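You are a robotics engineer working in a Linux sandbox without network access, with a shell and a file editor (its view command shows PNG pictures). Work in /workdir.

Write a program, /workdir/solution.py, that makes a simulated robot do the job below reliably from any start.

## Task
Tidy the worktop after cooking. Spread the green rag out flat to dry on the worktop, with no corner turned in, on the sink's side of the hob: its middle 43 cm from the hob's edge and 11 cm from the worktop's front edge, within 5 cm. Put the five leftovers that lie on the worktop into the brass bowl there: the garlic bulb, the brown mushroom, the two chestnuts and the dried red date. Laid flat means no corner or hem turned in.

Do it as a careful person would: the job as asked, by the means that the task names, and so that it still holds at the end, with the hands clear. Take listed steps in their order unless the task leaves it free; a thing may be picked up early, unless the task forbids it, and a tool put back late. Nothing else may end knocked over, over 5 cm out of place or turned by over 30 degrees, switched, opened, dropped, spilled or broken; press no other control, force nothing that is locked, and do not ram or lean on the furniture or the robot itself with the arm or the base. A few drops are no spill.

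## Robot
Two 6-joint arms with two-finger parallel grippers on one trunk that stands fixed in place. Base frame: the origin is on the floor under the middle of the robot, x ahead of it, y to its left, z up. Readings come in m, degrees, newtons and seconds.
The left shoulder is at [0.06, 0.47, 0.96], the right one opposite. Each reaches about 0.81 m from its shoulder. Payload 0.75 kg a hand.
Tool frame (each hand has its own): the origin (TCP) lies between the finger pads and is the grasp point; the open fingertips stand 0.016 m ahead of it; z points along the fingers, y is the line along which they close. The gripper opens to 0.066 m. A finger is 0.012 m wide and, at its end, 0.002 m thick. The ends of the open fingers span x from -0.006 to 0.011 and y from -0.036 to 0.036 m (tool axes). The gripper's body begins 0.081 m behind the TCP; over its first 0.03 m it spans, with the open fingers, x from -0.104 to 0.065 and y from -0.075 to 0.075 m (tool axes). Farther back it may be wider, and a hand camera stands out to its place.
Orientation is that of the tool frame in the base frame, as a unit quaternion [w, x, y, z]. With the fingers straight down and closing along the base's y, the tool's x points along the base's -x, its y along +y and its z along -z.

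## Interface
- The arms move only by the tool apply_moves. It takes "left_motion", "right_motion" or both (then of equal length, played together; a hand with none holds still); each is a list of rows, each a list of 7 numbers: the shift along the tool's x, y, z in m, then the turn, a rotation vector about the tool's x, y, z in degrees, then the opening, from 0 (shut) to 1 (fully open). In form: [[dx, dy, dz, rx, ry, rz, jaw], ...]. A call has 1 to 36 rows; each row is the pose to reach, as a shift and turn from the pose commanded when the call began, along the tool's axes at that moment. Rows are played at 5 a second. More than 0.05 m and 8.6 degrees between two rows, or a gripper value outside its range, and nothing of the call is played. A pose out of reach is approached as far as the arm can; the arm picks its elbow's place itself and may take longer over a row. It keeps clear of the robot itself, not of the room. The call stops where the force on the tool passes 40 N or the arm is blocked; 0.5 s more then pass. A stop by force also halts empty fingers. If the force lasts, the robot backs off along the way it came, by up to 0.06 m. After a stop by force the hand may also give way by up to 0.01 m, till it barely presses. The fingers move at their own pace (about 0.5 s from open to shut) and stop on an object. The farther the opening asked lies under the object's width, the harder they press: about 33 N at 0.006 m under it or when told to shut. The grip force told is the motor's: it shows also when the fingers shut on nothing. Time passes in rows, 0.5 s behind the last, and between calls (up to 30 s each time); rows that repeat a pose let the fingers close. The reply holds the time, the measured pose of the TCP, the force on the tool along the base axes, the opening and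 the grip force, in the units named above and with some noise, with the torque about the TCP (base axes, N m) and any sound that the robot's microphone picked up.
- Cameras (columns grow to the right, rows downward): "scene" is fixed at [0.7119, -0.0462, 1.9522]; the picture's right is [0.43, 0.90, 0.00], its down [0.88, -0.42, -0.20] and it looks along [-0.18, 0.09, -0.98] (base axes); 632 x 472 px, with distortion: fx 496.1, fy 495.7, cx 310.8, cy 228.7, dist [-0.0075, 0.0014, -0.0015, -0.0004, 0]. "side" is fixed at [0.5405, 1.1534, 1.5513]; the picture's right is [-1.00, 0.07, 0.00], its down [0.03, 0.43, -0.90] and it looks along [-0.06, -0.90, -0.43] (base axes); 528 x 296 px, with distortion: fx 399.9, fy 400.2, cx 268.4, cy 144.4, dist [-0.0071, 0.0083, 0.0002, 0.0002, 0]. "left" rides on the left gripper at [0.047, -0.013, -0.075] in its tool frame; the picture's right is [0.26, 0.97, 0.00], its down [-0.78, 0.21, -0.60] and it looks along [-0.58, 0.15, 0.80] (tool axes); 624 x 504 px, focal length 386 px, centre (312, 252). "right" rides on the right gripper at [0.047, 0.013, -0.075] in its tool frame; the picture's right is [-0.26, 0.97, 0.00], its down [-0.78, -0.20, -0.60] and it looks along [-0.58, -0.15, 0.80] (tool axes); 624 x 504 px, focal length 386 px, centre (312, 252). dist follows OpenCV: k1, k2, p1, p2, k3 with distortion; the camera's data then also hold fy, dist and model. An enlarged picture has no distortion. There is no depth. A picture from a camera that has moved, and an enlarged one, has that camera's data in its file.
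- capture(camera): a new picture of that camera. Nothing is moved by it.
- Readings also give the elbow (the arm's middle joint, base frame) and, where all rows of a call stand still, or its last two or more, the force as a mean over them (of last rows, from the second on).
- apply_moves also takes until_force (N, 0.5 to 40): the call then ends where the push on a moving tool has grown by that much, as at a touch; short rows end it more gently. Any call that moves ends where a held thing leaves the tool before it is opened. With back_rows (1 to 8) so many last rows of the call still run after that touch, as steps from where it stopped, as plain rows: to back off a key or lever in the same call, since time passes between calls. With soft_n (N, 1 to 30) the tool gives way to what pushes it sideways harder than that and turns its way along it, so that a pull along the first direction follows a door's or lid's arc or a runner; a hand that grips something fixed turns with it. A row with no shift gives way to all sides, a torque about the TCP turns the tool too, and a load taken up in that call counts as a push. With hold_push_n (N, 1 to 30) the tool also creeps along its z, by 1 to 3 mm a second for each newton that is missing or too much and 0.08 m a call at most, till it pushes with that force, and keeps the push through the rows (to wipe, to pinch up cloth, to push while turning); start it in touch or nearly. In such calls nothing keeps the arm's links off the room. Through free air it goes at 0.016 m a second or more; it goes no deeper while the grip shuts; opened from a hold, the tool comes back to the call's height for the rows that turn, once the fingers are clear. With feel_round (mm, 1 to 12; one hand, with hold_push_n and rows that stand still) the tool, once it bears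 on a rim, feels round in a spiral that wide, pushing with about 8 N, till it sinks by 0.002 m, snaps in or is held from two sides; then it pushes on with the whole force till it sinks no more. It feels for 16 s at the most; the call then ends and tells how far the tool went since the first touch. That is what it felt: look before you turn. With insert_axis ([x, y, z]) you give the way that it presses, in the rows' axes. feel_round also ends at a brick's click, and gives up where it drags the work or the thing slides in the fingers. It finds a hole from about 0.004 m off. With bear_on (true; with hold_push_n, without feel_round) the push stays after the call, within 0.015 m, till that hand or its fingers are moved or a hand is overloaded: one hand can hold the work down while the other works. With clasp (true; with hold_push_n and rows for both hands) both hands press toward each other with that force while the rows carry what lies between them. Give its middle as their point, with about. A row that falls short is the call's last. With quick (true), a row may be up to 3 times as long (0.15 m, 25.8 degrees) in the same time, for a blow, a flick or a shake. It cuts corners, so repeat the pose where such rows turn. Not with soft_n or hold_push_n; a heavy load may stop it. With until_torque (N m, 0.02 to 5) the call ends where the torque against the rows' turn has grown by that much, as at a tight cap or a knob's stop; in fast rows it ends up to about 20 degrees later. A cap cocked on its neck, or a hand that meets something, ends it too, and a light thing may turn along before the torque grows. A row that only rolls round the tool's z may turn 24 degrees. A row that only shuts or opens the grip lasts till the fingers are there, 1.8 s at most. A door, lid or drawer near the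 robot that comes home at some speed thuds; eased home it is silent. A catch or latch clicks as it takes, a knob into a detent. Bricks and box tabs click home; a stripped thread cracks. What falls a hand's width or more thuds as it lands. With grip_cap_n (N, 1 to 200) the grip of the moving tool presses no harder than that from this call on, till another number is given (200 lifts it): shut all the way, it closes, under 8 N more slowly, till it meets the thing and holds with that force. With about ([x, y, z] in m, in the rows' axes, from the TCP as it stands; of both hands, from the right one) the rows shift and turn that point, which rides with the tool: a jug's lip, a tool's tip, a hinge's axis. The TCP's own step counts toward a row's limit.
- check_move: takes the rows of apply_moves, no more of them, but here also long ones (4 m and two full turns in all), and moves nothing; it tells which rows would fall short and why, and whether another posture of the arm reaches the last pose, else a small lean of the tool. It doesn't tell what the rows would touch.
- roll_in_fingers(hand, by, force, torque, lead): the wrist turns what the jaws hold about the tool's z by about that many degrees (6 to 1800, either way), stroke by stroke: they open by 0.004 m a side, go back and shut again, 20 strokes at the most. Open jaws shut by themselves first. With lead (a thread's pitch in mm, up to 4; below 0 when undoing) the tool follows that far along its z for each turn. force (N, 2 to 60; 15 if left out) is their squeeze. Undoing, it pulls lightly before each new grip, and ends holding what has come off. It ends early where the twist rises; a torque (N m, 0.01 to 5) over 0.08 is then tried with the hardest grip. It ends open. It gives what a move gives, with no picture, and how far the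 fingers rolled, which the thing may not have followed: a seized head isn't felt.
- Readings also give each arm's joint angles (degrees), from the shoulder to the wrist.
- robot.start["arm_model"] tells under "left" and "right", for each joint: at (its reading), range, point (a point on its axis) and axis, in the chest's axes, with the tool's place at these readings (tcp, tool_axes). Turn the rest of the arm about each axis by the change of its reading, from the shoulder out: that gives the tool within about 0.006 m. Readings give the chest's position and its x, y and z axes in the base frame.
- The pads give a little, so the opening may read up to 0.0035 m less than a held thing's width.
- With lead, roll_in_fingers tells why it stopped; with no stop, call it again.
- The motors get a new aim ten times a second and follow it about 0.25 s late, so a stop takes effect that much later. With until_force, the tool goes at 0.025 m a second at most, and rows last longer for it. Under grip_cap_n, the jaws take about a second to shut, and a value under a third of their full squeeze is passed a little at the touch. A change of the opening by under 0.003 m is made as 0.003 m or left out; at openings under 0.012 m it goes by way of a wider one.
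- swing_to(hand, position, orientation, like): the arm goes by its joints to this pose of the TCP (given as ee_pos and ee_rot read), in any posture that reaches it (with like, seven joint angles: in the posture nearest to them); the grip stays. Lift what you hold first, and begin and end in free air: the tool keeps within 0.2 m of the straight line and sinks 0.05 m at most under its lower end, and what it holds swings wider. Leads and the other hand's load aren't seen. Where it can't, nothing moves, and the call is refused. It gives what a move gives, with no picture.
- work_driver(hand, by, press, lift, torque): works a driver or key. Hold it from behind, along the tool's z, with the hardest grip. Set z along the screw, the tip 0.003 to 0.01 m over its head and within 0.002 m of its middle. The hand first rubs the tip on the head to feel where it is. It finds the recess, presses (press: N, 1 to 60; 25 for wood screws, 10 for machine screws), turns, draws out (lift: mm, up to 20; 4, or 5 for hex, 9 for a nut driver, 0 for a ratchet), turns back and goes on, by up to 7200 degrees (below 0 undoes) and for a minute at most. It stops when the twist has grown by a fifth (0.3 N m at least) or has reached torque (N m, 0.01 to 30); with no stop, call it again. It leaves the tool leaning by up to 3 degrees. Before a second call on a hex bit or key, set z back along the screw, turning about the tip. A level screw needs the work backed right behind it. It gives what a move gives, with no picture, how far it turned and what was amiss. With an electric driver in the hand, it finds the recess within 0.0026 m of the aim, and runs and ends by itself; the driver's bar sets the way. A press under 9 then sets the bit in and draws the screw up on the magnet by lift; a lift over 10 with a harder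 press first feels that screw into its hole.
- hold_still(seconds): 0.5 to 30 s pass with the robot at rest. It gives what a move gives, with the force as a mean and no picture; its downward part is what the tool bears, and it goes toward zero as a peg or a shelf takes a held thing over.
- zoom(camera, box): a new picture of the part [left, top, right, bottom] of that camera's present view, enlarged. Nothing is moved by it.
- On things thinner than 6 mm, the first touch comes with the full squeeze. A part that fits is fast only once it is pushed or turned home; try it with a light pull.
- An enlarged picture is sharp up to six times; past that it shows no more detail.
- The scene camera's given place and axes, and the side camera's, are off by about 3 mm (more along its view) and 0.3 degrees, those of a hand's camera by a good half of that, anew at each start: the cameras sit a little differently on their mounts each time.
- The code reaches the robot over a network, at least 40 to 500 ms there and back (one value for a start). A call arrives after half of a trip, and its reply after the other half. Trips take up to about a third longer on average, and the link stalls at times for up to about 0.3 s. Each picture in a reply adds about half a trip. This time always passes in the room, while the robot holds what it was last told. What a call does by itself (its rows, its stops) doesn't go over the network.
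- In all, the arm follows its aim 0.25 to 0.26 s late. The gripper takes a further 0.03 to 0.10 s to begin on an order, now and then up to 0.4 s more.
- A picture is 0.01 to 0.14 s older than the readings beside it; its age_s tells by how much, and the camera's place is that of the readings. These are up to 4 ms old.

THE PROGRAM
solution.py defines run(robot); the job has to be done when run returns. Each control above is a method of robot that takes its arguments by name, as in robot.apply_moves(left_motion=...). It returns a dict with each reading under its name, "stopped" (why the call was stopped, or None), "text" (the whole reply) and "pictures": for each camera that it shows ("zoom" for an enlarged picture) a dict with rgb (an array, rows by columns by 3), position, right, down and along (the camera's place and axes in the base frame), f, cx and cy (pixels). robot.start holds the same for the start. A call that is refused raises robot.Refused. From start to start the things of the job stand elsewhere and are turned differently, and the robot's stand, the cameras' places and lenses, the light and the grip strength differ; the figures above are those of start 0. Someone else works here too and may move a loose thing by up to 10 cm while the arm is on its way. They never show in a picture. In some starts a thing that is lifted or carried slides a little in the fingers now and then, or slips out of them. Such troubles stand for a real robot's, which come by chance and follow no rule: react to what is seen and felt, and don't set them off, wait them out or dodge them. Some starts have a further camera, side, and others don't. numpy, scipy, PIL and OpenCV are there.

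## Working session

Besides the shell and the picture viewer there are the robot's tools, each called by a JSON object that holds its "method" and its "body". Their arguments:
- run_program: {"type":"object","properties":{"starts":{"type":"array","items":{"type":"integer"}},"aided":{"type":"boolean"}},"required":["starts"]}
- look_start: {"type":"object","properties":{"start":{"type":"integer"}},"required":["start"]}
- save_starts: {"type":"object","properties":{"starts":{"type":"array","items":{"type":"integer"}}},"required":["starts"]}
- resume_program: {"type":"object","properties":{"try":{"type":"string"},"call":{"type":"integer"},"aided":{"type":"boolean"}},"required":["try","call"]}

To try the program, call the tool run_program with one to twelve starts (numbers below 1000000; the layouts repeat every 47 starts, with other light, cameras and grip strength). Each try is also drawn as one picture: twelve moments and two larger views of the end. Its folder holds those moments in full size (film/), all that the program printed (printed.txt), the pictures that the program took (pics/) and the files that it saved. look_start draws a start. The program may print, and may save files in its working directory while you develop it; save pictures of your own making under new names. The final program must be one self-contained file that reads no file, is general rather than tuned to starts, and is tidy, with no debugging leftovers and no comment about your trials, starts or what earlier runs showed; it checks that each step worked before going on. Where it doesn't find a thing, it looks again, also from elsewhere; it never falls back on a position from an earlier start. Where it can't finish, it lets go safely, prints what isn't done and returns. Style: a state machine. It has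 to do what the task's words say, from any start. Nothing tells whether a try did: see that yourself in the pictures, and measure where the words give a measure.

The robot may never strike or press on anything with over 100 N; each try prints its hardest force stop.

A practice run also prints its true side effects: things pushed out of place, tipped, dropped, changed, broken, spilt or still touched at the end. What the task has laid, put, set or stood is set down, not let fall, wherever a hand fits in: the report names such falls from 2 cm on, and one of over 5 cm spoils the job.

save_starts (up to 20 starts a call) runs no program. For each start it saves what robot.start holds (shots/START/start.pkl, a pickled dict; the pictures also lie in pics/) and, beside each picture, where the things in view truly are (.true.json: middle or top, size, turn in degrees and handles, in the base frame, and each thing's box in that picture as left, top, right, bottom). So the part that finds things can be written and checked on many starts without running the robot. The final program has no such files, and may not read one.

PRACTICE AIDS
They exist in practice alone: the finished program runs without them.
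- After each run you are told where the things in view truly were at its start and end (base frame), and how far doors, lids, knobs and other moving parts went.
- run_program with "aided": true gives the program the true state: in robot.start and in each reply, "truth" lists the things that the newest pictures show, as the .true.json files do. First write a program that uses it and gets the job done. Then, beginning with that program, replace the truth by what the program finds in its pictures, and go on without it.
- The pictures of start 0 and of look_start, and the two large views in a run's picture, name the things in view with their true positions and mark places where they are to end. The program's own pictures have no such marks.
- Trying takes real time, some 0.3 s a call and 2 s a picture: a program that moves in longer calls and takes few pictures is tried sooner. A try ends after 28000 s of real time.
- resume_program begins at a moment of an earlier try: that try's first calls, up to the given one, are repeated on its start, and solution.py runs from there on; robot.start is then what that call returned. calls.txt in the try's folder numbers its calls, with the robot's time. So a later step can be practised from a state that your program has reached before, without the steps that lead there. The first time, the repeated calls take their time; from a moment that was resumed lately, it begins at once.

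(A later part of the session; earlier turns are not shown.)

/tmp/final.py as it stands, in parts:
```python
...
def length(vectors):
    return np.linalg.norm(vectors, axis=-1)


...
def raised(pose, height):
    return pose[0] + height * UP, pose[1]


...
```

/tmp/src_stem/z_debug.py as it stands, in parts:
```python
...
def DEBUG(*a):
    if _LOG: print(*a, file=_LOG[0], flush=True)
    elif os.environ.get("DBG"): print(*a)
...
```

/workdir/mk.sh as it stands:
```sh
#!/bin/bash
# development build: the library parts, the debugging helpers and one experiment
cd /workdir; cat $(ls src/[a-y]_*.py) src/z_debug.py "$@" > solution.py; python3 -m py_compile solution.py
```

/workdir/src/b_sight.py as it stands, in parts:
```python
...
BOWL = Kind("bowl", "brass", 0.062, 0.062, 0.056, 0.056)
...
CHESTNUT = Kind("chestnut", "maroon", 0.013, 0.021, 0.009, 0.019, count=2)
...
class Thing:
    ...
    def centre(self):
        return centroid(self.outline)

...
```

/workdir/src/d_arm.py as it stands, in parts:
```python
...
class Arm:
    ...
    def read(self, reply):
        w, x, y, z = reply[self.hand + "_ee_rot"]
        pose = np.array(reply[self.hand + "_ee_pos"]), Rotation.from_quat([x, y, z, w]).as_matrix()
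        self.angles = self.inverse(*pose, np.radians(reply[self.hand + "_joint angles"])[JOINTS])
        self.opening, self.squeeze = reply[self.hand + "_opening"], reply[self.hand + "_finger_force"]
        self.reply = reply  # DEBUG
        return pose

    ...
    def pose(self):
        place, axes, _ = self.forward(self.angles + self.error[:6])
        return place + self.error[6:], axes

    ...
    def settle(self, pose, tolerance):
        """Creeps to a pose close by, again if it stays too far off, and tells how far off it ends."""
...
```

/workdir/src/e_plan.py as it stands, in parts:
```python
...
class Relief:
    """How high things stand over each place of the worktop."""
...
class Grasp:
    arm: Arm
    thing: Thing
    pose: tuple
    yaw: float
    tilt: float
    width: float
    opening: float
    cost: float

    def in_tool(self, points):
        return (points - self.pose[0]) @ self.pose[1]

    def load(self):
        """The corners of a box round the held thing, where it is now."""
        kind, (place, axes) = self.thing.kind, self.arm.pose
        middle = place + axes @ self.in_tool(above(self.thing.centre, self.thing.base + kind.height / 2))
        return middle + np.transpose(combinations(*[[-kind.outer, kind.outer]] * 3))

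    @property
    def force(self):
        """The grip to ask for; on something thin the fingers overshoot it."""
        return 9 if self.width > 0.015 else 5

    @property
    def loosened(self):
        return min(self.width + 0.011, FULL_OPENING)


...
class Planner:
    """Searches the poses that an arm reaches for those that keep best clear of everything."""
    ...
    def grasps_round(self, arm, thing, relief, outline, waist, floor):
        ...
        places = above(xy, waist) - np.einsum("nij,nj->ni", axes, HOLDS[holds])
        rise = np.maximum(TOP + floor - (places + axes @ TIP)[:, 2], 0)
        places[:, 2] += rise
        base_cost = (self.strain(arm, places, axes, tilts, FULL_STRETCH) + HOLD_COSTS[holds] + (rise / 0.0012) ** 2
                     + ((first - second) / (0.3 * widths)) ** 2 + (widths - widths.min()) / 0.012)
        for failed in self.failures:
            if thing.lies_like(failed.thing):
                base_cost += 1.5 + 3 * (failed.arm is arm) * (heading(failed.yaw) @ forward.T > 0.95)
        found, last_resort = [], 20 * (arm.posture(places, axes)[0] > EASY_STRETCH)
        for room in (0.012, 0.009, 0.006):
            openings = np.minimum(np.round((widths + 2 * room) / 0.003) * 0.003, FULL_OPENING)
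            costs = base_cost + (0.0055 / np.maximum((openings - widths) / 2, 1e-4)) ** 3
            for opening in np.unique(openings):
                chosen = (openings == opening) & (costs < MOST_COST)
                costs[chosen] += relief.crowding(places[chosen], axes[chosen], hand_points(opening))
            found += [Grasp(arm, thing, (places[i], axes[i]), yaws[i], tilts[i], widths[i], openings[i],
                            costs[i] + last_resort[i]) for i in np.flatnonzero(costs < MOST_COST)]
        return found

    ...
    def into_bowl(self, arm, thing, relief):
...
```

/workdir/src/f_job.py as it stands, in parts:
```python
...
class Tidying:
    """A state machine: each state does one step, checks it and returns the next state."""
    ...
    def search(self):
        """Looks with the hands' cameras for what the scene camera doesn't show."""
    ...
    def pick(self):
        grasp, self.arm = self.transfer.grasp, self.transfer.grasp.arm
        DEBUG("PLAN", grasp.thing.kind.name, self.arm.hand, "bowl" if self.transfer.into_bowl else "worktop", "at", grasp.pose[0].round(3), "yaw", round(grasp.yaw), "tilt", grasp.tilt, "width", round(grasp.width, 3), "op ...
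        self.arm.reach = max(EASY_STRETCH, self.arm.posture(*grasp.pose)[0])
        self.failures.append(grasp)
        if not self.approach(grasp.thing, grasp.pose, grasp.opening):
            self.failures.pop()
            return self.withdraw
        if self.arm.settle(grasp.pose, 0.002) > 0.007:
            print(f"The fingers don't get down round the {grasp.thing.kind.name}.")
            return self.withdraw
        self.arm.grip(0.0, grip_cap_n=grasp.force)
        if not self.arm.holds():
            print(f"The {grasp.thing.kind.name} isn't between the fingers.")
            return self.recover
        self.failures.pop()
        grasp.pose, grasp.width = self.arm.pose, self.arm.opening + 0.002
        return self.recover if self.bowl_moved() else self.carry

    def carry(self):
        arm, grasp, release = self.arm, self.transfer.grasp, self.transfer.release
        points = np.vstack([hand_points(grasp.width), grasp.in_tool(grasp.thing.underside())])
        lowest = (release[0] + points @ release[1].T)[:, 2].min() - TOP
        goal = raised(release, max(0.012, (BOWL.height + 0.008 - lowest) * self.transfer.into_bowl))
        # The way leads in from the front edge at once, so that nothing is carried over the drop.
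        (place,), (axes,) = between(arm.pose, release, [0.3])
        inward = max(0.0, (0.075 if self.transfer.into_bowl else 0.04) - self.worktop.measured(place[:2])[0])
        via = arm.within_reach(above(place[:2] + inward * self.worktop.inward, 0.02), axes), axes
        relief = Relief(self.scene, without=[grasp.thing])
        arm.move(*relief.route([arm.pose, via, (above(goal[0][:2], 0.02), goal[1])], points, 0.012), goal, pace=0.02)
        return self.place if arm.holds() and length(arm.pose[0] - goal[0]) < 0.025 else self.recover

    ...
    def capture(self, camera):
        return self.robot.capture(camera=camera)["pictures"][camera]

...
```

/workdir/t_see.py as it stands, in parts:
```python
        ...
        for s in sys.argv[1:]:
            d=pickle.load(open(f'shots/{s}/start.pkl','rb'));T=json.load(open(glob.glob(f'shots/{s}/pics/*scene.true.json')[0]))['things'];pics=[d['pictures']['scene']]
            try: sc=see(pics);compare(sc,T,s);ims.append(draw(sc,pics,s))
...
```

{"method": "run_program", "body": {"starts": [470,471,476,513,183,359], "aided": true}}

```text
start 470: the program ran to its end; ended at 346 s after 205 calls; force stops 0; side effects: none; picture: runs/042_start470/film.png
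truly, at the start (base frame, m): green rag middle [0.56, 0.299, 0.881], its own corners [[0.495, 0.359, 0.881], [0.528, 0.216, 0.881], [0.625, 0.24, 0.881], [0.591, 0.381, 0.881]], 100% lying open; worktop top [0.64, -0.1, 0.88], turned -90.0 degrees; dried jujube middle [0.485, -0.275, 0.888], turned -90.0 degrees; brass bowl middle [0.515, -0.114, 0.908], turned -90.0 degrees; garlic bulb middle [0.597, -0.22, 0.898], turned -6.0 degrees; shiitake mushroom middle [0.566, 0.041, 0.897], turned -33.0 degrees; chestnut middle [0.485, 0.075, 0.89], turned -90.0 degrees; chestnut middle [0.485, 0.13, 0.89], turned -90.0 degrees
truly, at the end (base frame, m): green rag middle [0.56, 0.299, 0.881], its own corners [[0.495, 0.359, 0.881], [0.528, 0.216, 0.881], [0.625, 0.24, 0.881], [0.591, 0.381, 0.881]], 100% lying open; worktop top [0.64, -0.1, 0.88], turned -90.0 degrees; dried jujube middle [0.485, -0.275, 0.888], turned -90.0 degrees; brass bowl middle [0.515, -0.114, 0.908], turned -90.0 degrees; garlic bulb middle [0.597, -0.22, 0.898], turned -6.0 degrees; shiitake mushroom middle [0.566, 0.041, 0.897], turned -33.0 degrees; chestnut middle [0.485, 0.075, 0.89], turned -90.0 degrees; chestnut middle [0.49, 0.131, 0.89], turned -77.0 degrees
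truly, parts that move: top kitchen drawer slides from 0 (shut) to 400 (open) mm: 0 at the start, 0 to 0 on the way, 0 at the end
Not done: (test).

start 471: the program ran to its end; ended at 138 s after 110 calls; force stops 1, the hardest at 40 N; side effects: none; picture: runs/042_start471/film.png
truly, at the start (base frame, m): green rag middle [0.56, 0.299, 0.881], its own corners [[0.495, 0.359, 0.881], [0.528, 0.216, 0.881], [0.625, 0.24, 0.881], [0.591, 0.381, 0.881]], 100% lying open; worktop top [0.64, -0.1, 0.88], turned -90.0 degrees; dried jujube middle [0.485, -0.275, 0.888], turned -90.0 degrees; brass bowl middle [0.515, -0.114, 0.908], turned -90.0 degrees; garlic bulb middle [0.572, -0.224, 0.898], turned -169.0 degrees; shiitake mushroom middle [0.538, 0.001, 0.897], turned -56.0 degrees; chestnut middle [0.485, 0.075, 0.89], turned -90.0 degrees; chestnut middle [0.485, 0.13, 0.89], turned -90.0 degrees
truly, at the end (base frame, m): green rag middle [0.56, 0.299, 0.881], its own corners [[0.495, 0.359, 0.881], [0.528, 0.216, 0.881], [0.625, 0.24, 0.881], [0.591, 0.381, 0.881]], 100% lying open; worktop top [0.64, -0.1, 0.88], turned -90.0 degrees; dried jujube middle [0.485, -0.275, 0.888], turned -90.0 degrees; brass bowl middle [0.515, -0.114, 0.908], turned -90.0 degrees; garlic bulb middle [0.572, -0.224, 0.898], turned -169.0 degrees; shiitake mushroom middle [0.538, 0.001, 0.897], turned -56.0 degrees; chestnut middle [0.485, 0.069, 0.89], turned -96.0 degrees; chestnut middle [0.599, 0.097, 0.89], turned -67.0 degrees
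truly, parts that move: top kitchen drawer slides from 0 (shut) to 400 (open) mm: 0 at the start, 0 to 0 on the way, 0 at the end
The chestnut isn't where it was.
Not done: (test).

start 476: the program ran to its end; ended at 222 s after 197 calls; force stops 1, the hardest at 40 N; side effects: chestnut was let fall 2 cm into its place; picture: runs/042_start476/film.png
truly, at the start (base frame, m): green rag middle [0.56, 0.299, 0.881], its own corners [[0.495, 0.359, 0.881], [0.528, 0.216, 0.881], [0.625, 0.239, 0.881], [0.591, 0.381, 0.881]], 100% lying open; worktop top [0.64, -0.1, 0.88], turned -90.0 degrees; dried jujube middle [0.485, -0.275, 0.888], turned -90.0 degrees; brass bowl middle [0.515, -0.114, 0.908], turned -90.0 degrees; garlic bulb middle [0.551, -0.222, 0.898], turned -65.0 degrees; shiitake mushroom middle [0.612, 0.002, 0.897], turned 52.0 degrees; chestnut middle [0.485, 0.075, 0.89], turned -90.0 degrees; chestnut middle [0.485, 0.13, 0.89], turned -90.0 degrees
truly, at the end (base frame, m): green rag middle [0.56, 0.299, 0.881], its own corners [[0.495, 0.359, 0.881], [0.528, 0.216, 0.881], [0.625, 0.239, 0.881], [0.591, 0.381, 0.881]], 100% lying open; worktop top [0.64, -0.1, 0.88], turned -90.0 degrees; dried jujube middle [0.485, -0.275, 0.888], turned -90.0 degrees; brass bowl middle [0.515, -0.114, 0.908], turned -90.0 degrees; garlic bulb middle [0.551, -0.222, 0.898], turned -65.0 degrees; shiitake mushroom middle [0.612, 0.002, 0.897], turned 52.0 degrees; chestnut middle [0.485, 0.074, 0.89], turned -91.0 degrees; chestnut middle [0.536, 0.072, 0.89], turned -164.0 degrees
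truly, parts that move: top kitchen drawer slides from 0 (shut) to 400 (open) mm: 0 at the start, 0 to 0 on the way, 0 at the end
Not done: (test).

start 513: the program ran to its end; ended at 236 s after 147 calls; force stops 1, the hardest at 40 N; side effects: none; picture: runs/042_start513/film.png
truly, at the start (base frame, m): green rag middle [0.56, 0.299, 0.881], its own corners [[0.495, 0.359, 0.881], [0.528, 0.216, 0.881], [0.625, 0.239, 0.881], [0.591, 0.381, 0.881]], 100% lying open; worktop top [0.64, -0.1, 0.88], turned -90.0 degrees; dried jujube middle [0.485, -0.275, 0.888], turned -90.0 degrees; brass bowl middle [0.515, -0.114, 0.908], turned -90.0 degrees; garlic bulb middle [0.556, -0.227, 0.898], turned 45.0 degrees; shiitake mushroom middle [0.626, -0.048, 0.897], turned -84.0 degrees; chestnut middle [0.485, 0.075, 0.89], turned -90.0 degrees; chestnut middle [0.485, 0.13, 0.89], turned -90.0 degrees
truly, at the end (base frame, m): green rag middle [0.56, 0.299, 0.881], its own corners [[0.495, 0.359, 0.881], [0.528, 0.216, 0.881], [0.625, 0.239, 0.881], [0.591, 0.381, 0.881]], 100% lying open; worktop top [0.64, -0.1, 0.88], turned -90.0 degrees; dried jujube middle [0.485, -0.275, 0.888], turned -90.0 degrees; brass bowl middle [0.515, -0.114, 0.908], turned -90.0 degrees; garlic bulb middle [0.556, -0.227, 0.898], turned 45.0 degrees; shiitake mushroom middle [0.626, -0.048, 0.897], turned -84.0 degrees; chestnut middle [0.485, 0.075, 0.89], turned -90.0 degrees; chestnut middle [0.544, 0.106, 0.89], turned -92.0 degrees
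truly, parts that move: top kitchen drawer slides from 0 (shut) to 400 (open) mm: 0 at the start, 0 to 0 on the way, 0 at the end
The chestnut isn't where it was.
Stopped in decide: stopped in row 4 (right hand): the force on the tool passed its limit at 40 N (the readings are from after the stop); the commanded pose is now the measured one
Not done: (test).

start 183: the program ran to its end; ended at 11 s after 9 calls; force stops 0; side effects: none; picture: runs/042_start183/film.png
truly, at the start (base frame, m): green rag middle [0.61, 0.299, 0.881], its own corners [[0.545, 0.359, 0.881], [0.578, 0.216, 0.881], [0.675, 0.24, 0.881], [0.641, 0.381, 0.881]], 100% lying open; worktop top [0.69, -0.1, 0.88], turned -90.0 degrees; dried jujube middle [0.535, -0.275, 0.888], turned -90.0 degrees; brass bowl middle [0.565, -0.114, 0.908], turned -90.0 degrees; garlic bulb middle [0.606, -0.301, 0.898], turned -58.0 degrees; shiitake mushroom middle [0.624, -0.009, 0.897], turned 87.0 degrees; chestnut middle [0.535, 0.075, 0.89], turned -90.0 degrees; chestnut middle [0.535, 0.13, 0.89], turned -90.0 degrees
truly, at the end (base frame, m): green rag middle [0.61, 0.299, 0.881], its own corners [[0.545, 0.359, 0.881], [0.578, 0.216, 0.881], [0.675, 0.24, 0.881], [0.641, 0.381, 0.881]], 100% lying open; worktop top [0.69, -0.1, 0.88], turned -90.0 degrees; dried jujube middle [0.535, -0.275, 0.888], turned -90.0 degrees; brass bowl middle [0.565, -0.114, 0.908], turned -90.0 degrees; garlic bulb middle [0.606, -0.301, 0.898], turned -58.0 degrees; shiitake mushroom middle [0.624, -0.009, 0.897], turned 87.0 degrees; chestnut middle [0.535, 0.075, 0.89], turned -90.0 degrees; chestnut middle [0.535, 0.13, 0.89], turned -90.0 degrees
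Not done: (test).

start 359: the program ran to its end; ended at 10 s after 9 calls; force stops 0; side effects: none; picture: runs/042_start359/film.png
truly, at the start (base frame, m): green rag middle [0.61, 0.299, 0.881], its own corners [[0.545, 0.359, 0.881], [0.578, 0.216, 0.881], [0.675, 0.24, 0.881], [0.641, 0.381, 0.881]], 100% lying open; worktop top [0.69, -0.1, 0.88], turned -90.0 degrees; dried jujube middle [0.535, -0.275, 0.888], turned -90.0 degrees; brass bowl middle [0.565, -0.114, 0.908], turned -90.0 degrees; garlic bulb middle [0.678, -0.262, 0.898], turned 42.0 degrees; shiitake mushroom middle [0.558, 0.013, 0.897], turned 175.0 degrees; chestnut middle [0.535, 0.075, 0.89], turned -90.0 degrees; chestnut middle [0.535, 0.13, 0.89], turned -90.0 degrees
truly, at the end (base frame, m): green rag middle [0.61, 0.299, 0.881], its own corners [[0.545, 0.359, 0.881], [0.578, 0.216, 0.881], [0.675, 0.24, 0.881], [0.641, 0.381, 0.881]], 100% lying open; worktop top [0.69, -0.1, 0.88], turned -90.0 degrees; dried jujube middle [0.535, -0.275, 0.888], turned -90.0 degrees; brass bowl middle [0.565, -0.114, 0.908], turned -90.0 degrees; garlic bulb middle [0.678, -0.262, 0.898], turned 42.0 degrees; shiitake mushroom middle [0.558, 0.013, 0.897], turned 175.0 degrees; chestnut middle [0.535, 0.075, 0.89], turned -90.0 degrees; chestnut middle [0.535, 0.13, 0.89], turned -90.0 degrees
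Not done: (test).
```

```bash
cd /workdir && for d in runs/042*; do echo $d; grep -h "^HOLD\|Error" $d/debug.txt | sed 's/HOLD //; s/  */ /g; s/\[ /[/g' | cut -c1-200; done
```

```text
runs/042_start183
runs/042_start359
runs/042_start470
tilt 50 yaw 67 plan [7 0 5] F 9 dz 0.6 open [9 -3 1] shut [10 -3 -1] 30.4 up [10 -4 0] 30.0 later [11 -3 0] 30.0
tilt 50 yaw 67 plan [7 0 5] F 20 dz 1.1 open [10 -2 1] shut [10 -4 0] 29.5 up [10 -4 1] 29.5 later [10 -3 1] 29.5
tilt 50 yaw 67 plan [7 0 5] F 9 dz 2.3 open [11 -2 2] shut [9 -3 1] 30.1 up [8 -3 1] 30.1 later [9 -3 2] 29.8
tilt 52 yaw 67 plan [6 0 5] F 20 dz -0.0 open [8 -3 1] shut [8 -4 1] 29.7 up [7 -4 0] 28.6 later [9 -4 1] 28.6
tilt 54 yaw 73 plan [6 1 5] F 9 dz -0.2 open [8 -4 0] shut [8 -3 0] 30.1 up [8 -3 1] 30.0 later [9 -4 1] 29.8
tilt 52 yaw 67 plan [6 0 5] F 20 dz 0.1 open [8 -4 2] shut [8 -4 1] 28.6 up [7 -5 1] 28.6 later [8 -4 2] 28.6
tilt 52 yaw 67 plan [6 0 6] F 9 dz 0.0 open [7 -5 3] shut [8 -4 1] 28.8 up [8 -5 2] 28.8 later [9 -4 2] 28.8
tilt 52 yaw 67 plan [6 0 6] F 20 dz 1.2 open [8 -4 3] shut [8 -4 3] 28.5 up [7 -5 3] 28.5 later [9 -5 4] 28.5
runs/042_start471
tilt 50 yaw 66 plan [7 0 5] F 20 dz -0.1 open [5 9 5] shut [6 6 3] 29.7 up [7 5 3] 29.7 SLIP
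tilt 52 yaw 45 plan [3 -2 9] F 9 dz 1.8 open [5 3 6] shut [7 3 5] 28.0 up [8 2 4] 28.0 later [7 3 5] 28.0
tilt 52 yaw 38 plan [2 -1 11] F 20 dz 0.3 open [3 3 8] shut [3 3 7] 29.7 up [5 2 6] 29.7 later [4 3 7] 29.7
tilt 52 yaw 39 plan [5 -1 7] F 9 dz 0.3 open [3 4 8] shut [5 4 7] 31.9 up [6 3 7] 31.9 later [4 5 8] 31.9
runs/042_start476
tilt 50 yaw 67 plan [7 0 5] F 9 dz 2.3 open [9 -2 4] shut [7 -1 2] 30.1 up [7 -2 3] 30.1 later [7 -2 4] 30.1
tilt 54 yaw 73 plan [6 1 5] F 20 dz 0.7 open [8 1 2] shut [10 -1 1] 29.1 up [9 -1 1] 29.1 later [9 -2 0] 29.1
tilt 54 yaw 73 plan [6 1 6] F 9 dz -0.6 open [5 -1 4] shut [6 -1 5] 30.2 up [6 -1 5] 30.2 later [7 -1 5] 30.2
tilt 54 yaw 73 plan [5 1 6] F 20 dz 0.0 open [5 0 5] shut [5 -1 5] 29.9 up [5 -1 5] 29.9 later [5 -2 5] 29.9
tilt 54 yaw 73 plan [5 1 6] F 9 dz 2.4 open [7 -3 6] shut [5 -1 4] 30.1 up [5 -3 5] 30.1 later [6 -2 5] 30.1
tilt 54 yaw 73 plan [5 1 6] F 20 dz 0.1 open [6 -2 4] shut [6 -2 4] 29.8 up [7 -2 4] 29.8 SLIP
tilt 54 yaw 46 plan [6 0 5] F 9 dz 3.0 open [8 -2 5] shut [7 -2 4] 29.9 up [7 -3 4] 29.9 later [7 -3 4] 29.8
tilt 54 yaw 52 plan [6 1 5] F 20 dz 3.7 open [10 -3 5] shut [10 -2 5] 29.6 SLIP
runs/042_start513
tilt 48 yaw 61 plan [7 -1 5] F 9 dz 1.5 open [7 1 5] shut [9 -1 4] 29.7 up [9 -2 3] 29.7 later [9 -2 4] 29.7
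tilt 54 yaw 50 plan [6 0 5] F 9 dz 0.6 open [6 -2 5] shut [6 -3 5] 28.5 up [6 -2 5] 28.5 later [7 -3 6] 28.5
tilt 54 yaw 44 plan [5 -1 7] F 20 dz -0.6 open [3 -2 6] shut [4 -2 6] 28.3 up [4 -3 6] 28.3 later [3 -3 5] 28.3
tilt 54 yaw 44 plan [5 -1 6] F 9 dz -0.2 open [4 -3 6] shut [4 -3 6] 28.5 up [4 -2 6] 28.5 later [4 -3 6] 28.5
tilt 54 yaw 44 plan [6 -1 6] F 20 dz -0.6 open [4 -2 5] shut [4 -3 5] 28.0 up [5 -3 5] 28.0 later [5 -3 5] 28.0
```

```bash
cd /workdir && for d in runs/042_start47[16] runs/042_start513; do echo $d; grep -h "^HOLD\|^STOPPED" $d/debug.txt | sed 's/| TEXT.*right_ee_pos/ pos/; s/right_ee_rot[^;]*;//' | cut -c1-210 | grep -A1 STOPPED | grep -v "^--" | cut -c1-200; done
```

```text
runs/042_start471
STOPPED stopped in row 2 (right hand): the force on the tool passed its limit at 40 N (the readings are from after the stop); the commanded pose is now the measured one  pos: [0.5089, 0.0838, 0.9327] 
HOLD tilt 50 yaw 66 plan [7 0 5] F 20 dz -0.1 open [5 9 5] shut [6 6 3] 29.7 up [7 5 3] 29.7 SLIP
runs/042_start476
STOPPED stopped in row 3 (right hand): the force on the tool passed its limit at 40 N (the readings are from after the stop); the commanded pose is now the measured one  pos: [0.5015, 0.1105, 0.9313] 
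HOLD tilt 54 yaw 73 plan [5 1 6] F 20 dz 0.1 open [ 6 -2  4] shut [ 6 -2  4] 29.8 up [ 7 -2  4] 29.8 SLIP
STOPPED stopped in row 8 (right hand): the held thing left the tool; the commanded pose is now the measured one  pos: [0.524, 0.0839, 0.9431] ;  right_wrist_force: [12.2, 16.8, 2.7] ; right_wrist_torq
HOLD tilt 54 yaw 52 plan [6 1 5] F 20 dz 3.7 open [10 -3  5] shut [10 -2  5] 29.6 SLIP
runs/042_start513
STOPPED stopped in row 4 (right hand): the force on the tool passed its limit at 40 N (the readings are from after the stop); the commanded pose is now the measured one  pos: [0.5382, 0.1084, 0.8991] 
```

```bash
cd /workdir && python3 - <<'E'
import json,glob,collections
d=collections.defaultdict(list)
for s in range(47):
    T=json.load(open(glob.glob(f'shots/{s}/pics/*scene.true.json')[0]))['things']
    d[tuple([t for t in T if t['name']=='worktop'][0]['top'][:2])].append(s)
print(dict(d))
def edit(p,*pairs):
    s=open(p).read()
    for a,b in pairs:
        assert s.count(a)==1,(p,a)
        s=s.replace(a,b)
    open(p,'w').write(s)
edit('src/e_plan.py',
("""    opening: float
    cost: float

    def in_tool""","""    opening: float
    cost: float
    sink: float             # how far under the pose to aim

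    def in_tool"""),
("""        found, last_resort = [], 20 *""","""        # Rounded things squeeze out of fingers that stay high, so these may as well touch the bare worktop.
        sink = 0.002 * (floor < 0.001)
        found, last_resort = [], 20 *"""),
("""costs[i] + last_resort[i]) for i in""","""costs[i] + last_resort[i], sink) for i in"""))
edit('src/f_job.py',
("self.arm.settle(grasp.pose, 0.002) > 0.007","self.arm.settle(raised(grasp.pose, -grasp.sink), 0.0025) > 0.007"))
E
cat > exp/hold2.py <<'E'

_T = dict(n=-1)
def _where(self):
    T = self.robot.capture(camera="scene")["truth"] + self.robot.capture(camera=self.arm.hand)["truth"]
    place, axes = self.arm.pose
    c = [np.array(t["centre"]) for t in T if "chestnut" in t["name"]]
    c = min(c, key=lambda c: length(c - place)) if c else place + 1
    return f"{((c - place) @ axes * 1000).round().astype(int).tolist()} {self.arm.opening * 1000:.1f}"
def decide(self):
    _T["n"] += 1; self.failures.clear(); self.delivered.clear()
    nuts = [t for t in self.scene.loose if t.kind is CHESTNUT]
    if _T["n"] >= 9 or not nuts: return None
    for thing in sorted(nuts, key=lambda t: -t.centre[1]):
        self.transfer = Planner(self.scene, self.arms, []).into_bowl(self.arms[1], thing, Relief(self.scene, without=[thing]))
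        if self.transfer and self.transfer.grasp.cost < 18: break
    else: return None
    v = (_T["n"] + int(self.robot.start["left_ee_pos"][0] * 1e4)) % 3
    self.transfer.grasp.sink, _T["F"] = [(0, 9), (.002, 9), (.002, 18)][v]
    _T["z"] = self.transfer.grasp.pose[0][2]
    DEBUG("V", "ABC"[v], "tilt", self.transfer.grasp.tilt)
    return self.pick
Grasp.force = property(lambda self: _T["F"])
_carry, _place = Tidying.carry, Tidying.place
def carry(self):
    if self.transfer.into_bowl: DEBUG("V+ dz", round(1000 * (self.arm.pose[0][2] - _T["z"]), 1), "shut", _where(self))
    return _carry(self)
def place(self):
    if self.transfer.into_bowl:
        DEBUG("V+ over", round(self.arm.opening * 1000, 1)); return self.recover
    DEBUG("V+ back", _where(self))
    return _place(self)
Tidying.decide, Tidying.carry, Tidying.place = decide, carry, place
Tidying.bowl_moved = lambda self: False
Tidying.undone = lambda self: ["(test)"]
Tidying.missing = lambda self: []
E
cat > t_v.py <<'E'
import glob,sys,re
for f in sorted(glob.glob(f'runs/{sys.argv[1]}*/debug.txt')):
    o=f[5:-10]
    for l in open(f):
        if l.startswith('V '): o+='\n'+l[2:].strip()
        elif l.startswith('V+'): o+=l[2:].rstrip().replace(', ',',')
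        elif l.startswith('STOPPED'): o+=' SLIP row '+re.search(r'row (\d+)',l)[1] if 'left the tool' in l else ' FORCE'
        elif 'Error' in l: o+=l
    print(o)
E
./mk.sh exp/hold2.py
```

```text
{(0.64, -0.1): [0, 1, 3, 5, 6, 7, 8, 11, 19, 20, 23, 28, 31, 35, 37, 39, 43, 44, 45, 46], (0.64, -0.2): [2, 12, 32, 33], (0.64, -0.15): [4, 9, 10, 15, 22, 24, 27, 38, 41], (0.69, -0.15): [13, 14, 29, 34], (0.64, -0.05): [16, 17, 18, 21, 40], (0.69, -0.1): [25, 26, 30, 36, 42]}
```

{"method": "run_program", "body": {"starts": [513], "aided": true}}

```text
start 513: the program ran to its end; ended at 353 s after 188 calls; force stops 0; side effects: none; picture: runs/043_start513/film.png
truly, at the start (base frame, m): green rag middle [0.56, 0.299, 0.881], its own corners [[0.495, 0.359, 0.881], [0.528, 0.216, 0.881], [0.625, 0.239, 0.881], [0.591, 0.381, 0.881]], 100% lying open; worktop top [0.64, -0.1, 0.88], turned -90.0 degrees; dried jujube middle [0.485, -0.275, 0.888], turned -90.0 degrees; brass bowl middle [0.515, -0.114, 0.908], turned -90.0 degrees; garlic bulb middle [0.556, -0.227, 0.898], turned 45.0 degrees; shiitake mushroom middle [0.626, -0.048, 0.897], turned -84.0 degrees; chestnut middle [0.485, 0.075, 0.89], turned -90.0 degrees; chestnut middle [0.485, 0.13, 0.89], turned -90.0 degrees
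truly, at the end (base frame, m): green rag middle [0.56, 0.299, 0.881], its own corners [[0.495, 0.359, 0.881], [0.528, 0.216, 0.881], [0.625, 0.239, 0.881], [0.591, 0.381, 0.881]], 100% lying open; worktop top [0.64, -0.1, 0.88], turned -90.0 degrees; dried jujube middle [0.485, -0.275, 0.888], turned -90.0 degrees; brass bowl middle [0.515, -0.114, 0.908], turned -90.0 degrees; garlic bulb middle [0.556, -0.227, 0.898], turned 45.0 degrees; shiitake mushroom middle [0.626, -0.048, 0.897], turned -84.0 degrees; chestnut middle [0.522, -0.012, 0.89], turned -101.0 degrees; chestnut middle [0.523, 0.082, 0.89], turned -88.0 degrees
truly, parts that move: top kitchen drawer slides from 0 (shut) to 400 (open) mm: 0 at the start, 0 to 0 on the way, 0 at the end
The chestnut isn't between the fingers.
Stopped in carry: stopped in row 8 (right hand): the held thing left the tool; the commanded pose is now the measured one
Not done: (test).
```

```bash
cd /workdir && python3 t_v.py 043
```

```text
043_start513
C tilt 44
A tilt 54 dz 4.5 shut [11,-2,5] 28.5 over 28.5 back [11,-2,5] 28.5
B tilt 54 dz -0.1 shut [7,-2,2] 29.0 over 29.0 back [7,-2,2] 29.0
C tilt 54 dz -0.6 shut [6,-2,3] 28.0 over 28.0 back [6,-3,3] 28.0
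A tilt 54 dz 3.0 shut [9,-2,5] 28.8 SLIP row 8
B tilt 48 dz 0.0 shut [5,-2,6] 28.5 over 28.5 back [5,-2,7] 28.5
C tilt 48 dz 1.6 shut [7,-3,5] 28.3 over 28.3 back [6,-2,4] 28.3
A tilt 48 dz 0.9 shut [7,-2,4] 28.3 over 28.3 back [7,-2,4] 28.3
B tilt 48 dz -0.3 shut [7,-3,3] 28.0 over 28.0 back [7,-2,5] 28.5
```

{"method": "run_program", "body": {"starts": [470,471,476,567,569,571,572,575], "aided": true}}

```text
start 470: the program ran to its end; ended at 394 s after 202 calls; force stops 0; side effects: none; picture: runs/044_start470/film.png
truly, at the start (base frame, m): green rag middle [0.56, 0.299, 0.881], its own corners [[0.495, 0.359, 0.881], [0.528, 0.216, 0.881], [0.625, 0.24, 0.881], [0.591, 0.381, 0.881]], 100% lying open; worktop top [0.64, -0.1, 0.88], turned -90.0 degrees; dried jujube middle [0.485, -0.275, 0.888], turned -90.0 degrees; brass bowl middle [0.515, -0.114, 0.908], turned -90.0 degrees; garlic bulb middle [0.597, -0.22, 0.898], turned -6.0 degrees; shiitake mushroom middle [0.566, 0.041, 0.897], turned -33.0 degrees; chestnut middle [0.485, 0.075, 0.89], turned -90.0 degrees; chestnut middle [0.485, 0.13, 0.89], turned -90.0 degrees
truly, at the end (base frame, m): green rag middle [0.56, 0.299, 0.881], its own corners [[0.495, 0.359, 0.881], [0.528, 0.216, 0.881], [0.625, 0.24, 0.881], [0.591, 0.381, 0.881]], 100% lying open; worktop top [0.64, -0.1, 0.88], turned -90.0 degrees; dried jujube middle [0.485, -0.275, 0.888], turned -90.0 degrees; brass bowl middle [0.515, -0.114, 0.908], turned -90.0 degrees; garlic bulb middle [0.597, -0.22, 0.898], turned -6.0 degrees; shiitake mushroom middle [0.566, 0.041, 0.897], turned -33.0 degrees; chestnut middle [0.484, 0.074, 0.89], turned -89.0 degrees; chestnut middle [0.485, 0.13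, 0.89], turned -90.0 degrees
truly, parts that move: top kitchen drawer slides from 0 (shut) to 400 (open) mm: 0 at the start, 0 to 0 on the way, 0 at the end
Not done: (test).

start 471: the program ran to its end; ended at 307 s after 200 calls; force stops 0; side effects: none; picture: runs/044_start471/film.png
truly, at the start (base frame, m): green rag middle [0.56, 0.299, 0.881], its own corners [[0.495, 0.359, 0.881], [0.528, 0.216, 0.881], [0.625, 0.24, 0.881], [0.591, 0.381, 0.881]], 100% lying open; worktop top [0.64, -0.1, 0.88], turned -90.0 degrees; dried jujube middle [0.485, -0.275, 0.888], turned -90.0 degrees; brass bowl middle [0.515, -0.114, 0.908], turned -90.0 degrees; garlic bulb middle [0.572, -0.224, 0.898], turned -169.0 degrees; shiitake mushroom middle [0.538, 0.001, 0.897], turned -56.0 degrees; chestnut middle [0.485, 0.075, 0.89], turned -90.0 degrees; chestnut middle [0.485, 0.13, 0.89], turned -90.0 degrees
truly, at the end (base frame, m): green rag middle [0.56, 0.299, 0.881], its own corners [[0.495, 0.359, 0.881], [0.528, 0.216, 0.881], [0.625, 0.24, 0.881], [0.591, 0.381, 0.881]], 100% lying open; worktop top [0.64, -0.1, 0.88], turned -90.0 degrees; dried jujube middle [0.485, -0.275, 0.888], turned -90.0 degrees; brass bowl middle [0.515, -0.114, 0.908], turned -90.0 degrees; garlic bulb middle [0.572, -0.224, 0.898], turned -169.0 degrees; shiitake mushroom middle [0.538, 0.001, 0.897], turned -56.0 degrees; chestnut middle [0.489, 0.068, 0.89], turned -97.0 degrees; chestnut middle [0.485, 0.13, 0.89], turned -90.0 degrees
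truly, parts that move: top kitchen drawer slides from 0 (shut) to 400 (open) mm: 0 at the start, 0 to 0 on the way, 0 at the end
Not done: (test).

start 476: the program ran to its end; ended at 252 s after 181 calls; force stops 0; side effects: none; picture: runs/044_start476/film.png
truly, at the start (base frame, m): green rag middle [0.56, 0.299, 0.881], its own corners [[0.495, 0.359, 0.881], [0.528, 0.216, 0.881], [0.625, 0.239, 0.881], [0.591, 0.381, 0.881]], 100% lying open; worktop top [0.64, -0.1, 0.88], turned -90.0 degrees; dried jujube middle [0.485, -0.275, 0.888], turned -90.0 degrees; brass bowl middle [0.515, -0.114, 0.908], turned -90.0 degrees; garlic bulb middle [0.551, -0.222, 0.898], turned -65.0 degrees; shiitake mushroom middle [0.612, 0.002, 0.897], turned 52.0 degrees; chestnut middle [0.485, 0.075, 0.89], turned -90.0 degrees; chestnut middle [0.485, 0.13, 0.89], turned -90.0 degrees
truly, at the end (base frame, m): green rag middle [0.56, 0.299, 0.881], its own corners [[0.495, 0.359, 0.881], [0.528, 0.216, 0.881], [0.625, 0.239, 0.881], [0.591, 0.381, 0.881]], 100% lying open; worktop top [0.64, -0.1, 0.88], turned -90.0 degrees; dried jujube middle [0.485, -0.275, 0.888], turned -90.0 degrees; brass bowl middle [0.515, -0.114, 0.908], turned -90.0 degrees; garlic bulb middle [0.551, -0.222, 0.898], turned -65.0 degrees; shiitake mushroom middle [0.612, 0.002, 0.897], turned 52.0 degrees; chestnut middle [0.521, 0.018, 0.89], turned -89.0 degrees; chestnut middle [0.538, 0.058, 0.89], turned -88.0 degrees
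truly, parts that move: top kitchen drawer slides from 0 (shut) to 400 (open) mm: 0 at the start, 0 to 0 on the way, 0 at the end
The chestnut isn't where it was.
Stopped in carry: stopped in row 10 (right hand): the held thing left the tool; the commanded pose is now the measured one
Not done: (test).

start 567: the program ran to its end; ended at 321 s after 211 calls; force stops 0; side effects: none; picture: runs/044_start567/film.png
truly, at the start (base frame, m): green rag middle [0.56, 0.299, 0.881], its own corners [[0.495, 0.359, 0.881], [0.528, 0.216, 0.881], [0.625, 0.24, 0.881], [0.591, 0.381, 0.881]], 100% lying open; worktop top [0.64, -0.1, 0.88], turned -90.0 degrees; dried jujube middle [0.485, -0.275, 0.888], turned -90.0 degrees; brass bowl middle [0.515, -0.114, 0.908], turned -90.0 degrees; garlic bulb middle [0.583, -0.234, 0.898], turned 153.0 degrees; shiitake mushroom middle [0.605, 0.024, 0.897], turned 68.0 degrees; chestnut middle [0.485, 0.075, 0.89], turned -90.0 degrees; chestnut middle [0.485, 0.13, 0.89], turned -90.0 degrees
truly, at the end (base frame, m): green rag middle [0.56, 0.299, 0.881], its own corners [[0.495, 0.359, 0.881], [0.528, 0.216, 0.881], [0.625, 0.24, 0.881], [0.591, 0.381, 0.881]], 100% lying open; worktop top [0.64, -0.1, 0.88], turned -90.0 degrees; dried jujube middle [0.485, -0.275, 0.888], turned -90.0 degrees; brass bowl middle [0.515, -0.114, 0.908], turned -90.0 degrees; garlic bulb middle [0.583, -0.234, 0.898], turned 153.0 degrees; shiitake mushroom middle [0.605, 0.024, 0.897], turned 68.0 degrees; chestnut middle [0.491, 0.066, 0.89], turned -94.0 degrees; chestnut middle [0.485, 0.13, 0.89], turned -90.0 degrees
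truly, parts that move: top kitchen drawer slides from 0 (shut) to 400 (open) mm: 0 at the start, 0 to 0 on the way, 0 at the end
Not done: (test).

start 569: the program ran to its end; ended at 308 s after 190 calls; force stops 0; side effects: none; picture: runs/044_start569/film.png
truly, at the start (base frame, m): green rag middle [0.56, 0.299, 0.881], its own corners [[0.495, 0.359, 0.881], [0.528, 0.216, 0.881], [0.625, 0.239, 0.881], [0.591, 0.381, 0.881]], 100% lying open; worktop top [0.64, -0.1, 0.88], turned -90.0 degrees; dried jujube middle [0.485, -0.275, 0.888], turned -90.0 degrees; brass bowl middle [0.515, -0.114, 0.908], turned -90.0 degrees; garlic bulb middle [0.594, -0.235, 0.898], turned -138.0 degrees; shiitake mushroom middle [0.518, 0.016, 0.897], turned -2.0 degrees; chestnut middle [0.485, 0.075, 0.89], turned -90.0 degrees; chestnut middle [0.485, 0.13, 0.89], turned -90.0 degrees
truly, at the end (base frame, m): green rag middle [0.56, 0.299, 0.881], its own corners [[0.495, 0.359, 0.881], [0.528, 0.216, 0.881], [0.625, 0.239, 0.881], [0.591, 0.381, 0.881]], 100% lying open; worktop top [0.64, -0.1, 0.88], turned -90.0 degrees; dried jujube middle [0.485, -0.275, 0.888], turned -90.0 degrees; brass bowl middle [0.515, -0.114, 0.908], turned -90.0 degrees; garlic bulb middle [0.594, -0.235, 0.898], turned -138.0 degrees; shiitake mushroom middle [0.518, 0.016, 0.897], turned -2.0 degrees; chestnut middle [0.568, 0.089, 0.89], turned -94.0 degrees; chestnut middle [0.484, 0.119, 0.89], turned -94.0 degrees
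truly, parts that move: top kitchen drawer slides from 0 (shut) to 400 (open) mm: 0 at the start, 0 to 0 on the way, 0 at the end
The chestnut isn't between the fingers.
Not done: (test).

start 571: the program ran to its end; ended at 347 s after 190 calls; force stops 0; side effects: none; picture: runs/044_start571/film.png
truly, at the start (base frame, m): green rag middle [0.56, 0.299, 0.881], its own corners [[0.495, 0.359, 0.881], [0.528, 0.216, 0.881], [0.625, 0.239, 0.881], [0.591, 0.381, 0.881]], 100% lying open; worktop top [0.64, -0.1, 0.88], turned -90.0 degrees; dried jujube middle [0.485, -0.275, 0.888], turned -90.0 degrees; brass bowl middle [0.515, -0.114, 0.908], turned -90.0 degrees; garlic bulb middle [0.578, -0.307, 0.898], turned 159.0 degrees; shiitake mushroom middle [0.545, 0.031, 0.897], turned -88.0 degrees; chestnut middle [0.485, 0.075, 0.89], turned -90.0 degrees; chestnut middle [0.485, 0.13, 0.89], turned -90.0 degrees
truly, at the end (base frame, m): green rag middle [0.56, 0.299, 0.881], its own corners [[0.495, 0.359, 0.881], [0.528, 0.216, 0.881], [0.625, 0.239, 0.881], [0.591, 0.381, 0.881]], 100% lying open; worktop top [0.64, -0.1, 0.88], turned -90.0 degrees; dried jujube middle [0.485, -0.275, 0.888], turned -90.0 degrees; brass bowl middle [0.515, -0.114, 0.908], turned -90.0 degrees; garlic bulb middle [0.578, -0.307, 0.898], turned 159.0 degrees; shiitake mushroom middle [0.545, 0.031, 0.897], turned -88.0 degrees; chestnut middle [0.485, 0.082, 0.89], turned -87.0 degrees; chestnut middle [0.568, 0.13, 0.89], turned -90.0 degrees
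truly, parts that move: top kitchen drawer slides from 0 (shut) to 400 (open) mm: 0 at the start, 0 to 0 on the way, 0 at the end
The chestnut isn't between the fingers.
Not done: (test).

start 572: the program ran to its end; ended at 289 s after 202 calls; force stops 0; side effects: none; picture: runs/044_start572/film.png
truly, at the start (base frame, m): green rag middle [0.56, 0.299, 0.881], its own corners [[0.495, 0.359, 0.881], [0.528, 0.216, 0.881], [0.625, 0.24, 0.881], [0.591, 0.381, 0.881]], 100% lying open; worktop top [0.64, -0.1, 0.88], turned -90.0 degrees; dried jujube middle [0.485, -0.275, 0.888], turned -90.0 degrees; brass bowl middle [0.515, -0.114, 0.908], turned -90.0 degrees; garlic bulb middle [0.57, -0.231, 0.898], turned -177.0 degrees; shiitake mushroom middle [0.618, 0.031, 0.897], turned 33.0 degrees; chestnut middle [0.485, 0.075, 0.89], turned -90.0 degrees; chestnut middle [0.485, 0.13, 0.89], turned -90.0 degrees
truly, at the end (base frame, m): green rag middle [0.56, 0.299, 0.881], its own corners [[0.495, 0.359, 0.881], [0.528, 0.216, 0.881], [0.625, 0.24, 0.881], [0.591, 0.381, 0.881]], 100% lying open; worktop top [0.64, -0.1, 0.88], turned -90.0 degrees; dried jujube middle [0.485, -0.275, 0.888], turned -90.0 degrees; brass bowl middle [0.515, -0.114, 0.908], turned -90.0 degrees; garlic bulb middle [0.57, -0.231, 0.898], turned -177.0 degrees; shiitake mushroom middle [0.618, 0.031, 0.897], turned 33.0 degrees; chestnut middle [0.484, 0.072, 0.89], turned -87.0 degrees; chestnut middle [0.485, 0.13, 0.89], turned -90.0 degrees
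truly, parts that move: top kitchen drawer slides from 0 (shut) to 400 (open) mm: 0 at the start, 0 to 0 on the way, 0 at the end
Not done: (test).

start 575: the program ran to its end; ended at 271 s after 187 calls; force stops 0; side effects: none; picture: runs/044_start575/film.png
truly, at the start (base frame, m): green rag middle [0.56, 0.299, 0.881], its own corners [[0.495, 0.359, 0.881], [0.528, 0.216, 0.881], [0.625, 0.24, 0.881], [0.591, 0.381, 0.881]], 100% lying open; worktop top [0.64, -0.1, 0.88], turned -90.0 degrees; dried jujube middle [0.485, -0.275, 0.888], turned -90.0 degrees; brass bowl middle [0.515, -0.114, 0.908], turned -90.0 degrees; garlic bulb middle [0.587, -0.296, 0.898], turned 123.0 degrees; shiitake mushroom middle [0.585, 0.08, 0.897], turned -160.0 degrees; chestnut middle [0.485, 0.075, 0.89], turned -90.0 degrees; chestnut middle [0.485, 0.13, 0.89], turned -90.0 degrees
truly, at the end (base frame, m): green rag middle [0.56, 0.299, 0.881], its own corners [[0.495, 0.359, 0.881], [0.528, 0.216, 0.881], [0.625, 0.24, 0.881], [0.591, 0.381, 0.881]], 100% lying open; worktop top [0.64, -0.1, 0.88], turned -90.0 degrees; dried jujube middle [0.485, -0.275, 0.888], turned -90.0 degrees; brass bowl middle [0.515, -0.114, 0.908], turned -90.0 degrees; garlic bulb middle [0.587, -0.296, 0.898], turned 123.0 degrees; shiitake mushroom middle [0.585, 0.08, 0.897], turned -160.0 degrees; chestnut middle [0.486, 0.068, 0.89], turned -93.0 degrees; chestnut middle [0.545, 0.152, 0.89], turned -80.0 degrees
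truly, parts that move: top kitchen drawer slides from 0 (shut) to 400 (open) mm: 0 at the start, 0 to 0 on the way, 0 at the end
The chestnut isn't where it was.
Not done: (test).
```

```bash
cd /workdir && python3 t_v.py 044 > /tmp/v044.txt; grep -v "over .* back" /tmp/v044.txt; python3 - <<'E'
import re,numpy as np
L=open('/tmp/v044.txt').read().splitlines()
for v in 'ABC':
    S=[l for l in L if l.startswith(v+' tilt') and ' dz ' in l]
    dz=[float(re.search(r'dz (\S+)',l)[1]) for l in S];x=[int(re.search(r'shut \[(-?\d+)',l)[1]) for l in S]
    loss=[float(re.search(r'shut \S+ (\S+)',l)[1])-float(l.split()[-1]) for l in S if 'back' in l and l[-1].isdigit() and 'SLIP' not in l]
    print(v,len(S),'slips',sum('SLIP' in l for l in S),'force',sum('FORCE' in l for l in S),'dz',np.percentile(dz,[0,50,90,100]).round(1),'x',np.percentile(x,[0,50,90,100]),'loss',np.percentile(loss,[50,90,100]).round(1))
E
```

```text
044_start470
044_start471
044_start476
B tilt 44
C tilt 54 dz -0.2 shut [6,-3,3] 28.9 SLIP row 10
044_start567
044_start569
B tilt 44
044_start571
B tilt 50
044_start572
044_start575
C tilt 50
A 24 slips 0 force 0 dz [-1.1  1.8  3.3  5.1] x [ 3.  8. 11. 13.] loss [0.  0.5 5.6]
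B 21 slips 0 force 0 dz [-0.9  0.3  3.1  5. ] x [ 2.  8. 10. 12.] loss [0.  0.2 7.5]
C 23 slips 1 force 0 dz [-1.1  0.   2.6  3.5] x [ 2.   7.   9.8 11. ] loss [0.  0.3 0.4]
```

```bash
cd /workdir && python3 - <<'E'
import re,glob,collections,numpy as np
for l in open('/tmp/v044.txt'):
    if 'back' in l and 'SLIP' not in l:
        if float(re.search(r'shut \S+ (\S+)',l)[1])-float(l.split()[-1])>.6: print(l.strip())
c=collections.Counter();sur=[]
for f in glob.glob('runs/039*/debug.txt'):
    for l in open(f):
        if l.startswith('STATE'): st=l.split()[1]
        if l.startswith('PLAN'): to=l.split()[3]
        if l.startswith('look') and st=='place' and to=='bowl':
            c['FAILED' in l]+=1
            if 'FAILED' not in l: sur.append(np.array(re.search(r'mm \[(.*?)\]',l)[1].split(),float))
print(c,np.percentile(np.abs(sur),[50,90,100],axis=0).round(1).tolist())
def edit(p,*pairs):
    s=open(p).read()
    for a,b in pairs:
        assert s.count(a)==1,(p,a)
        s=s.replace(a,b)
    open(p,'w').write(s)
edit('src/f_job.py',
("""        goal = raised(release, max(0.012, (BOWL.height + 0.008 - lowest) * self.transfer.into_bowl))
""","""        # In the bowl the hand stops for its last look under the rim, from where nothing can fall far.
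        goal = raised(release, max(0.012, (BOWL.height - 0.016 - lowest) * self.transfer.into_bowl))
"""))
E
./mk.sh
```

```text
B tilt 44 dz 0.7 shut [9,4,3] 29.1 over 28.6 back [9,3,4] 28.3
B tilt 44 dz 2.9 shut [8,-1,6] 35.6 over 28.1 back [11,-1,10] 28.1
A tilt 44 dz 2.8 shut [8,0,7] 34.0 over 28.4 back [8,0,8] 28.4
A tilt 44 dz 2.7 shut [11,-5,4] 29.4 over 29.4 back [12,-4,4] 28.1
Counter({False: 58, True: 3}) [[0.8, 0.9, 0.7], [1.8, 2.3, 2.0], [2.5, 6.2, 2.7]]
```

{"method": "run_program", "body": {"starts": [513]}}

```text
start 513: the program ran to its end; ended at 364 s after 184 calls; force stops 0; side effects: none; picture: runs/045_start513/film.png
truly, at the start (base frame, m): green rag middle [0.56, 0.299, 0.881], its own corners [[0.495, 0.359, 0.881], [0.528, 0.216, 0.881], [0.625, 0.239, 0.881], [0.591, 0.381, 0.881]], 100% lying open; worktop top [0.64, -0.1, 0.88], turned -90.0 degrees; dried jujube middle [0.485, -0.275, 0.888], turned -90.0 degrees; brass bowl middle [0.515, -0.114, 0.908], turned -90.0 degrees; garlic bulb middle [0.556, -0.227, 0.898], turned 45.0 degrees; shiitake mushroom middle [0.626, -0.048, 0.897], turned -84.0 degrees; chestnut middle [0.485, 0.075, 0.89], turned -90.0 degrees; chestnut middle [0.485, 0.13, 0.89], turned -90.0 degrees
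truly, at the end (base frame, m): green rag middle [0.582, 0.094, 0.881], its own corners [[0.532, 0.167, 0.881], [0.532, 0.019, 0.881], [0.631, 0.02, 0.881], [0.63, 0.167, 0.881]], 100% lying open; worktop top [0.64, -0.1, 0.88], turned -90.0 degrees; dried jujube middle [0.518, -0.126, 0.892], turned -64.0 degrees; brass bowl middle [0.512, -0.113, 0.908], turned -91.0 degrees; garlic bulb middle [0.509, -0.133, 0.916], turned 126.0 degrees; shiitake mushroom middle [0.503, -0.092, 0.918], turned -98.0 degrees; chestnut middle [0.485, -0.113, 0.898], turned -85.0 degrees; chestnut middle [0.527, -0.098, 0.894], turned -73.0 degrees
truly, parts that move: tap lever turns from 0 (shut) to 55 (open) degrees: 0 at the start, 0 to 0 on the way, 0 at the end; top kitchen drawer slides from 0 (shut) to 400 (open) mm: 0 at the start, 0 to 0 on the way, 0 at the end
The bowl isn't where it was.
The bowl isn't where it was.
The bowl isn't where it was.
The rag is laid out and the leftovers are in the bowl.
```

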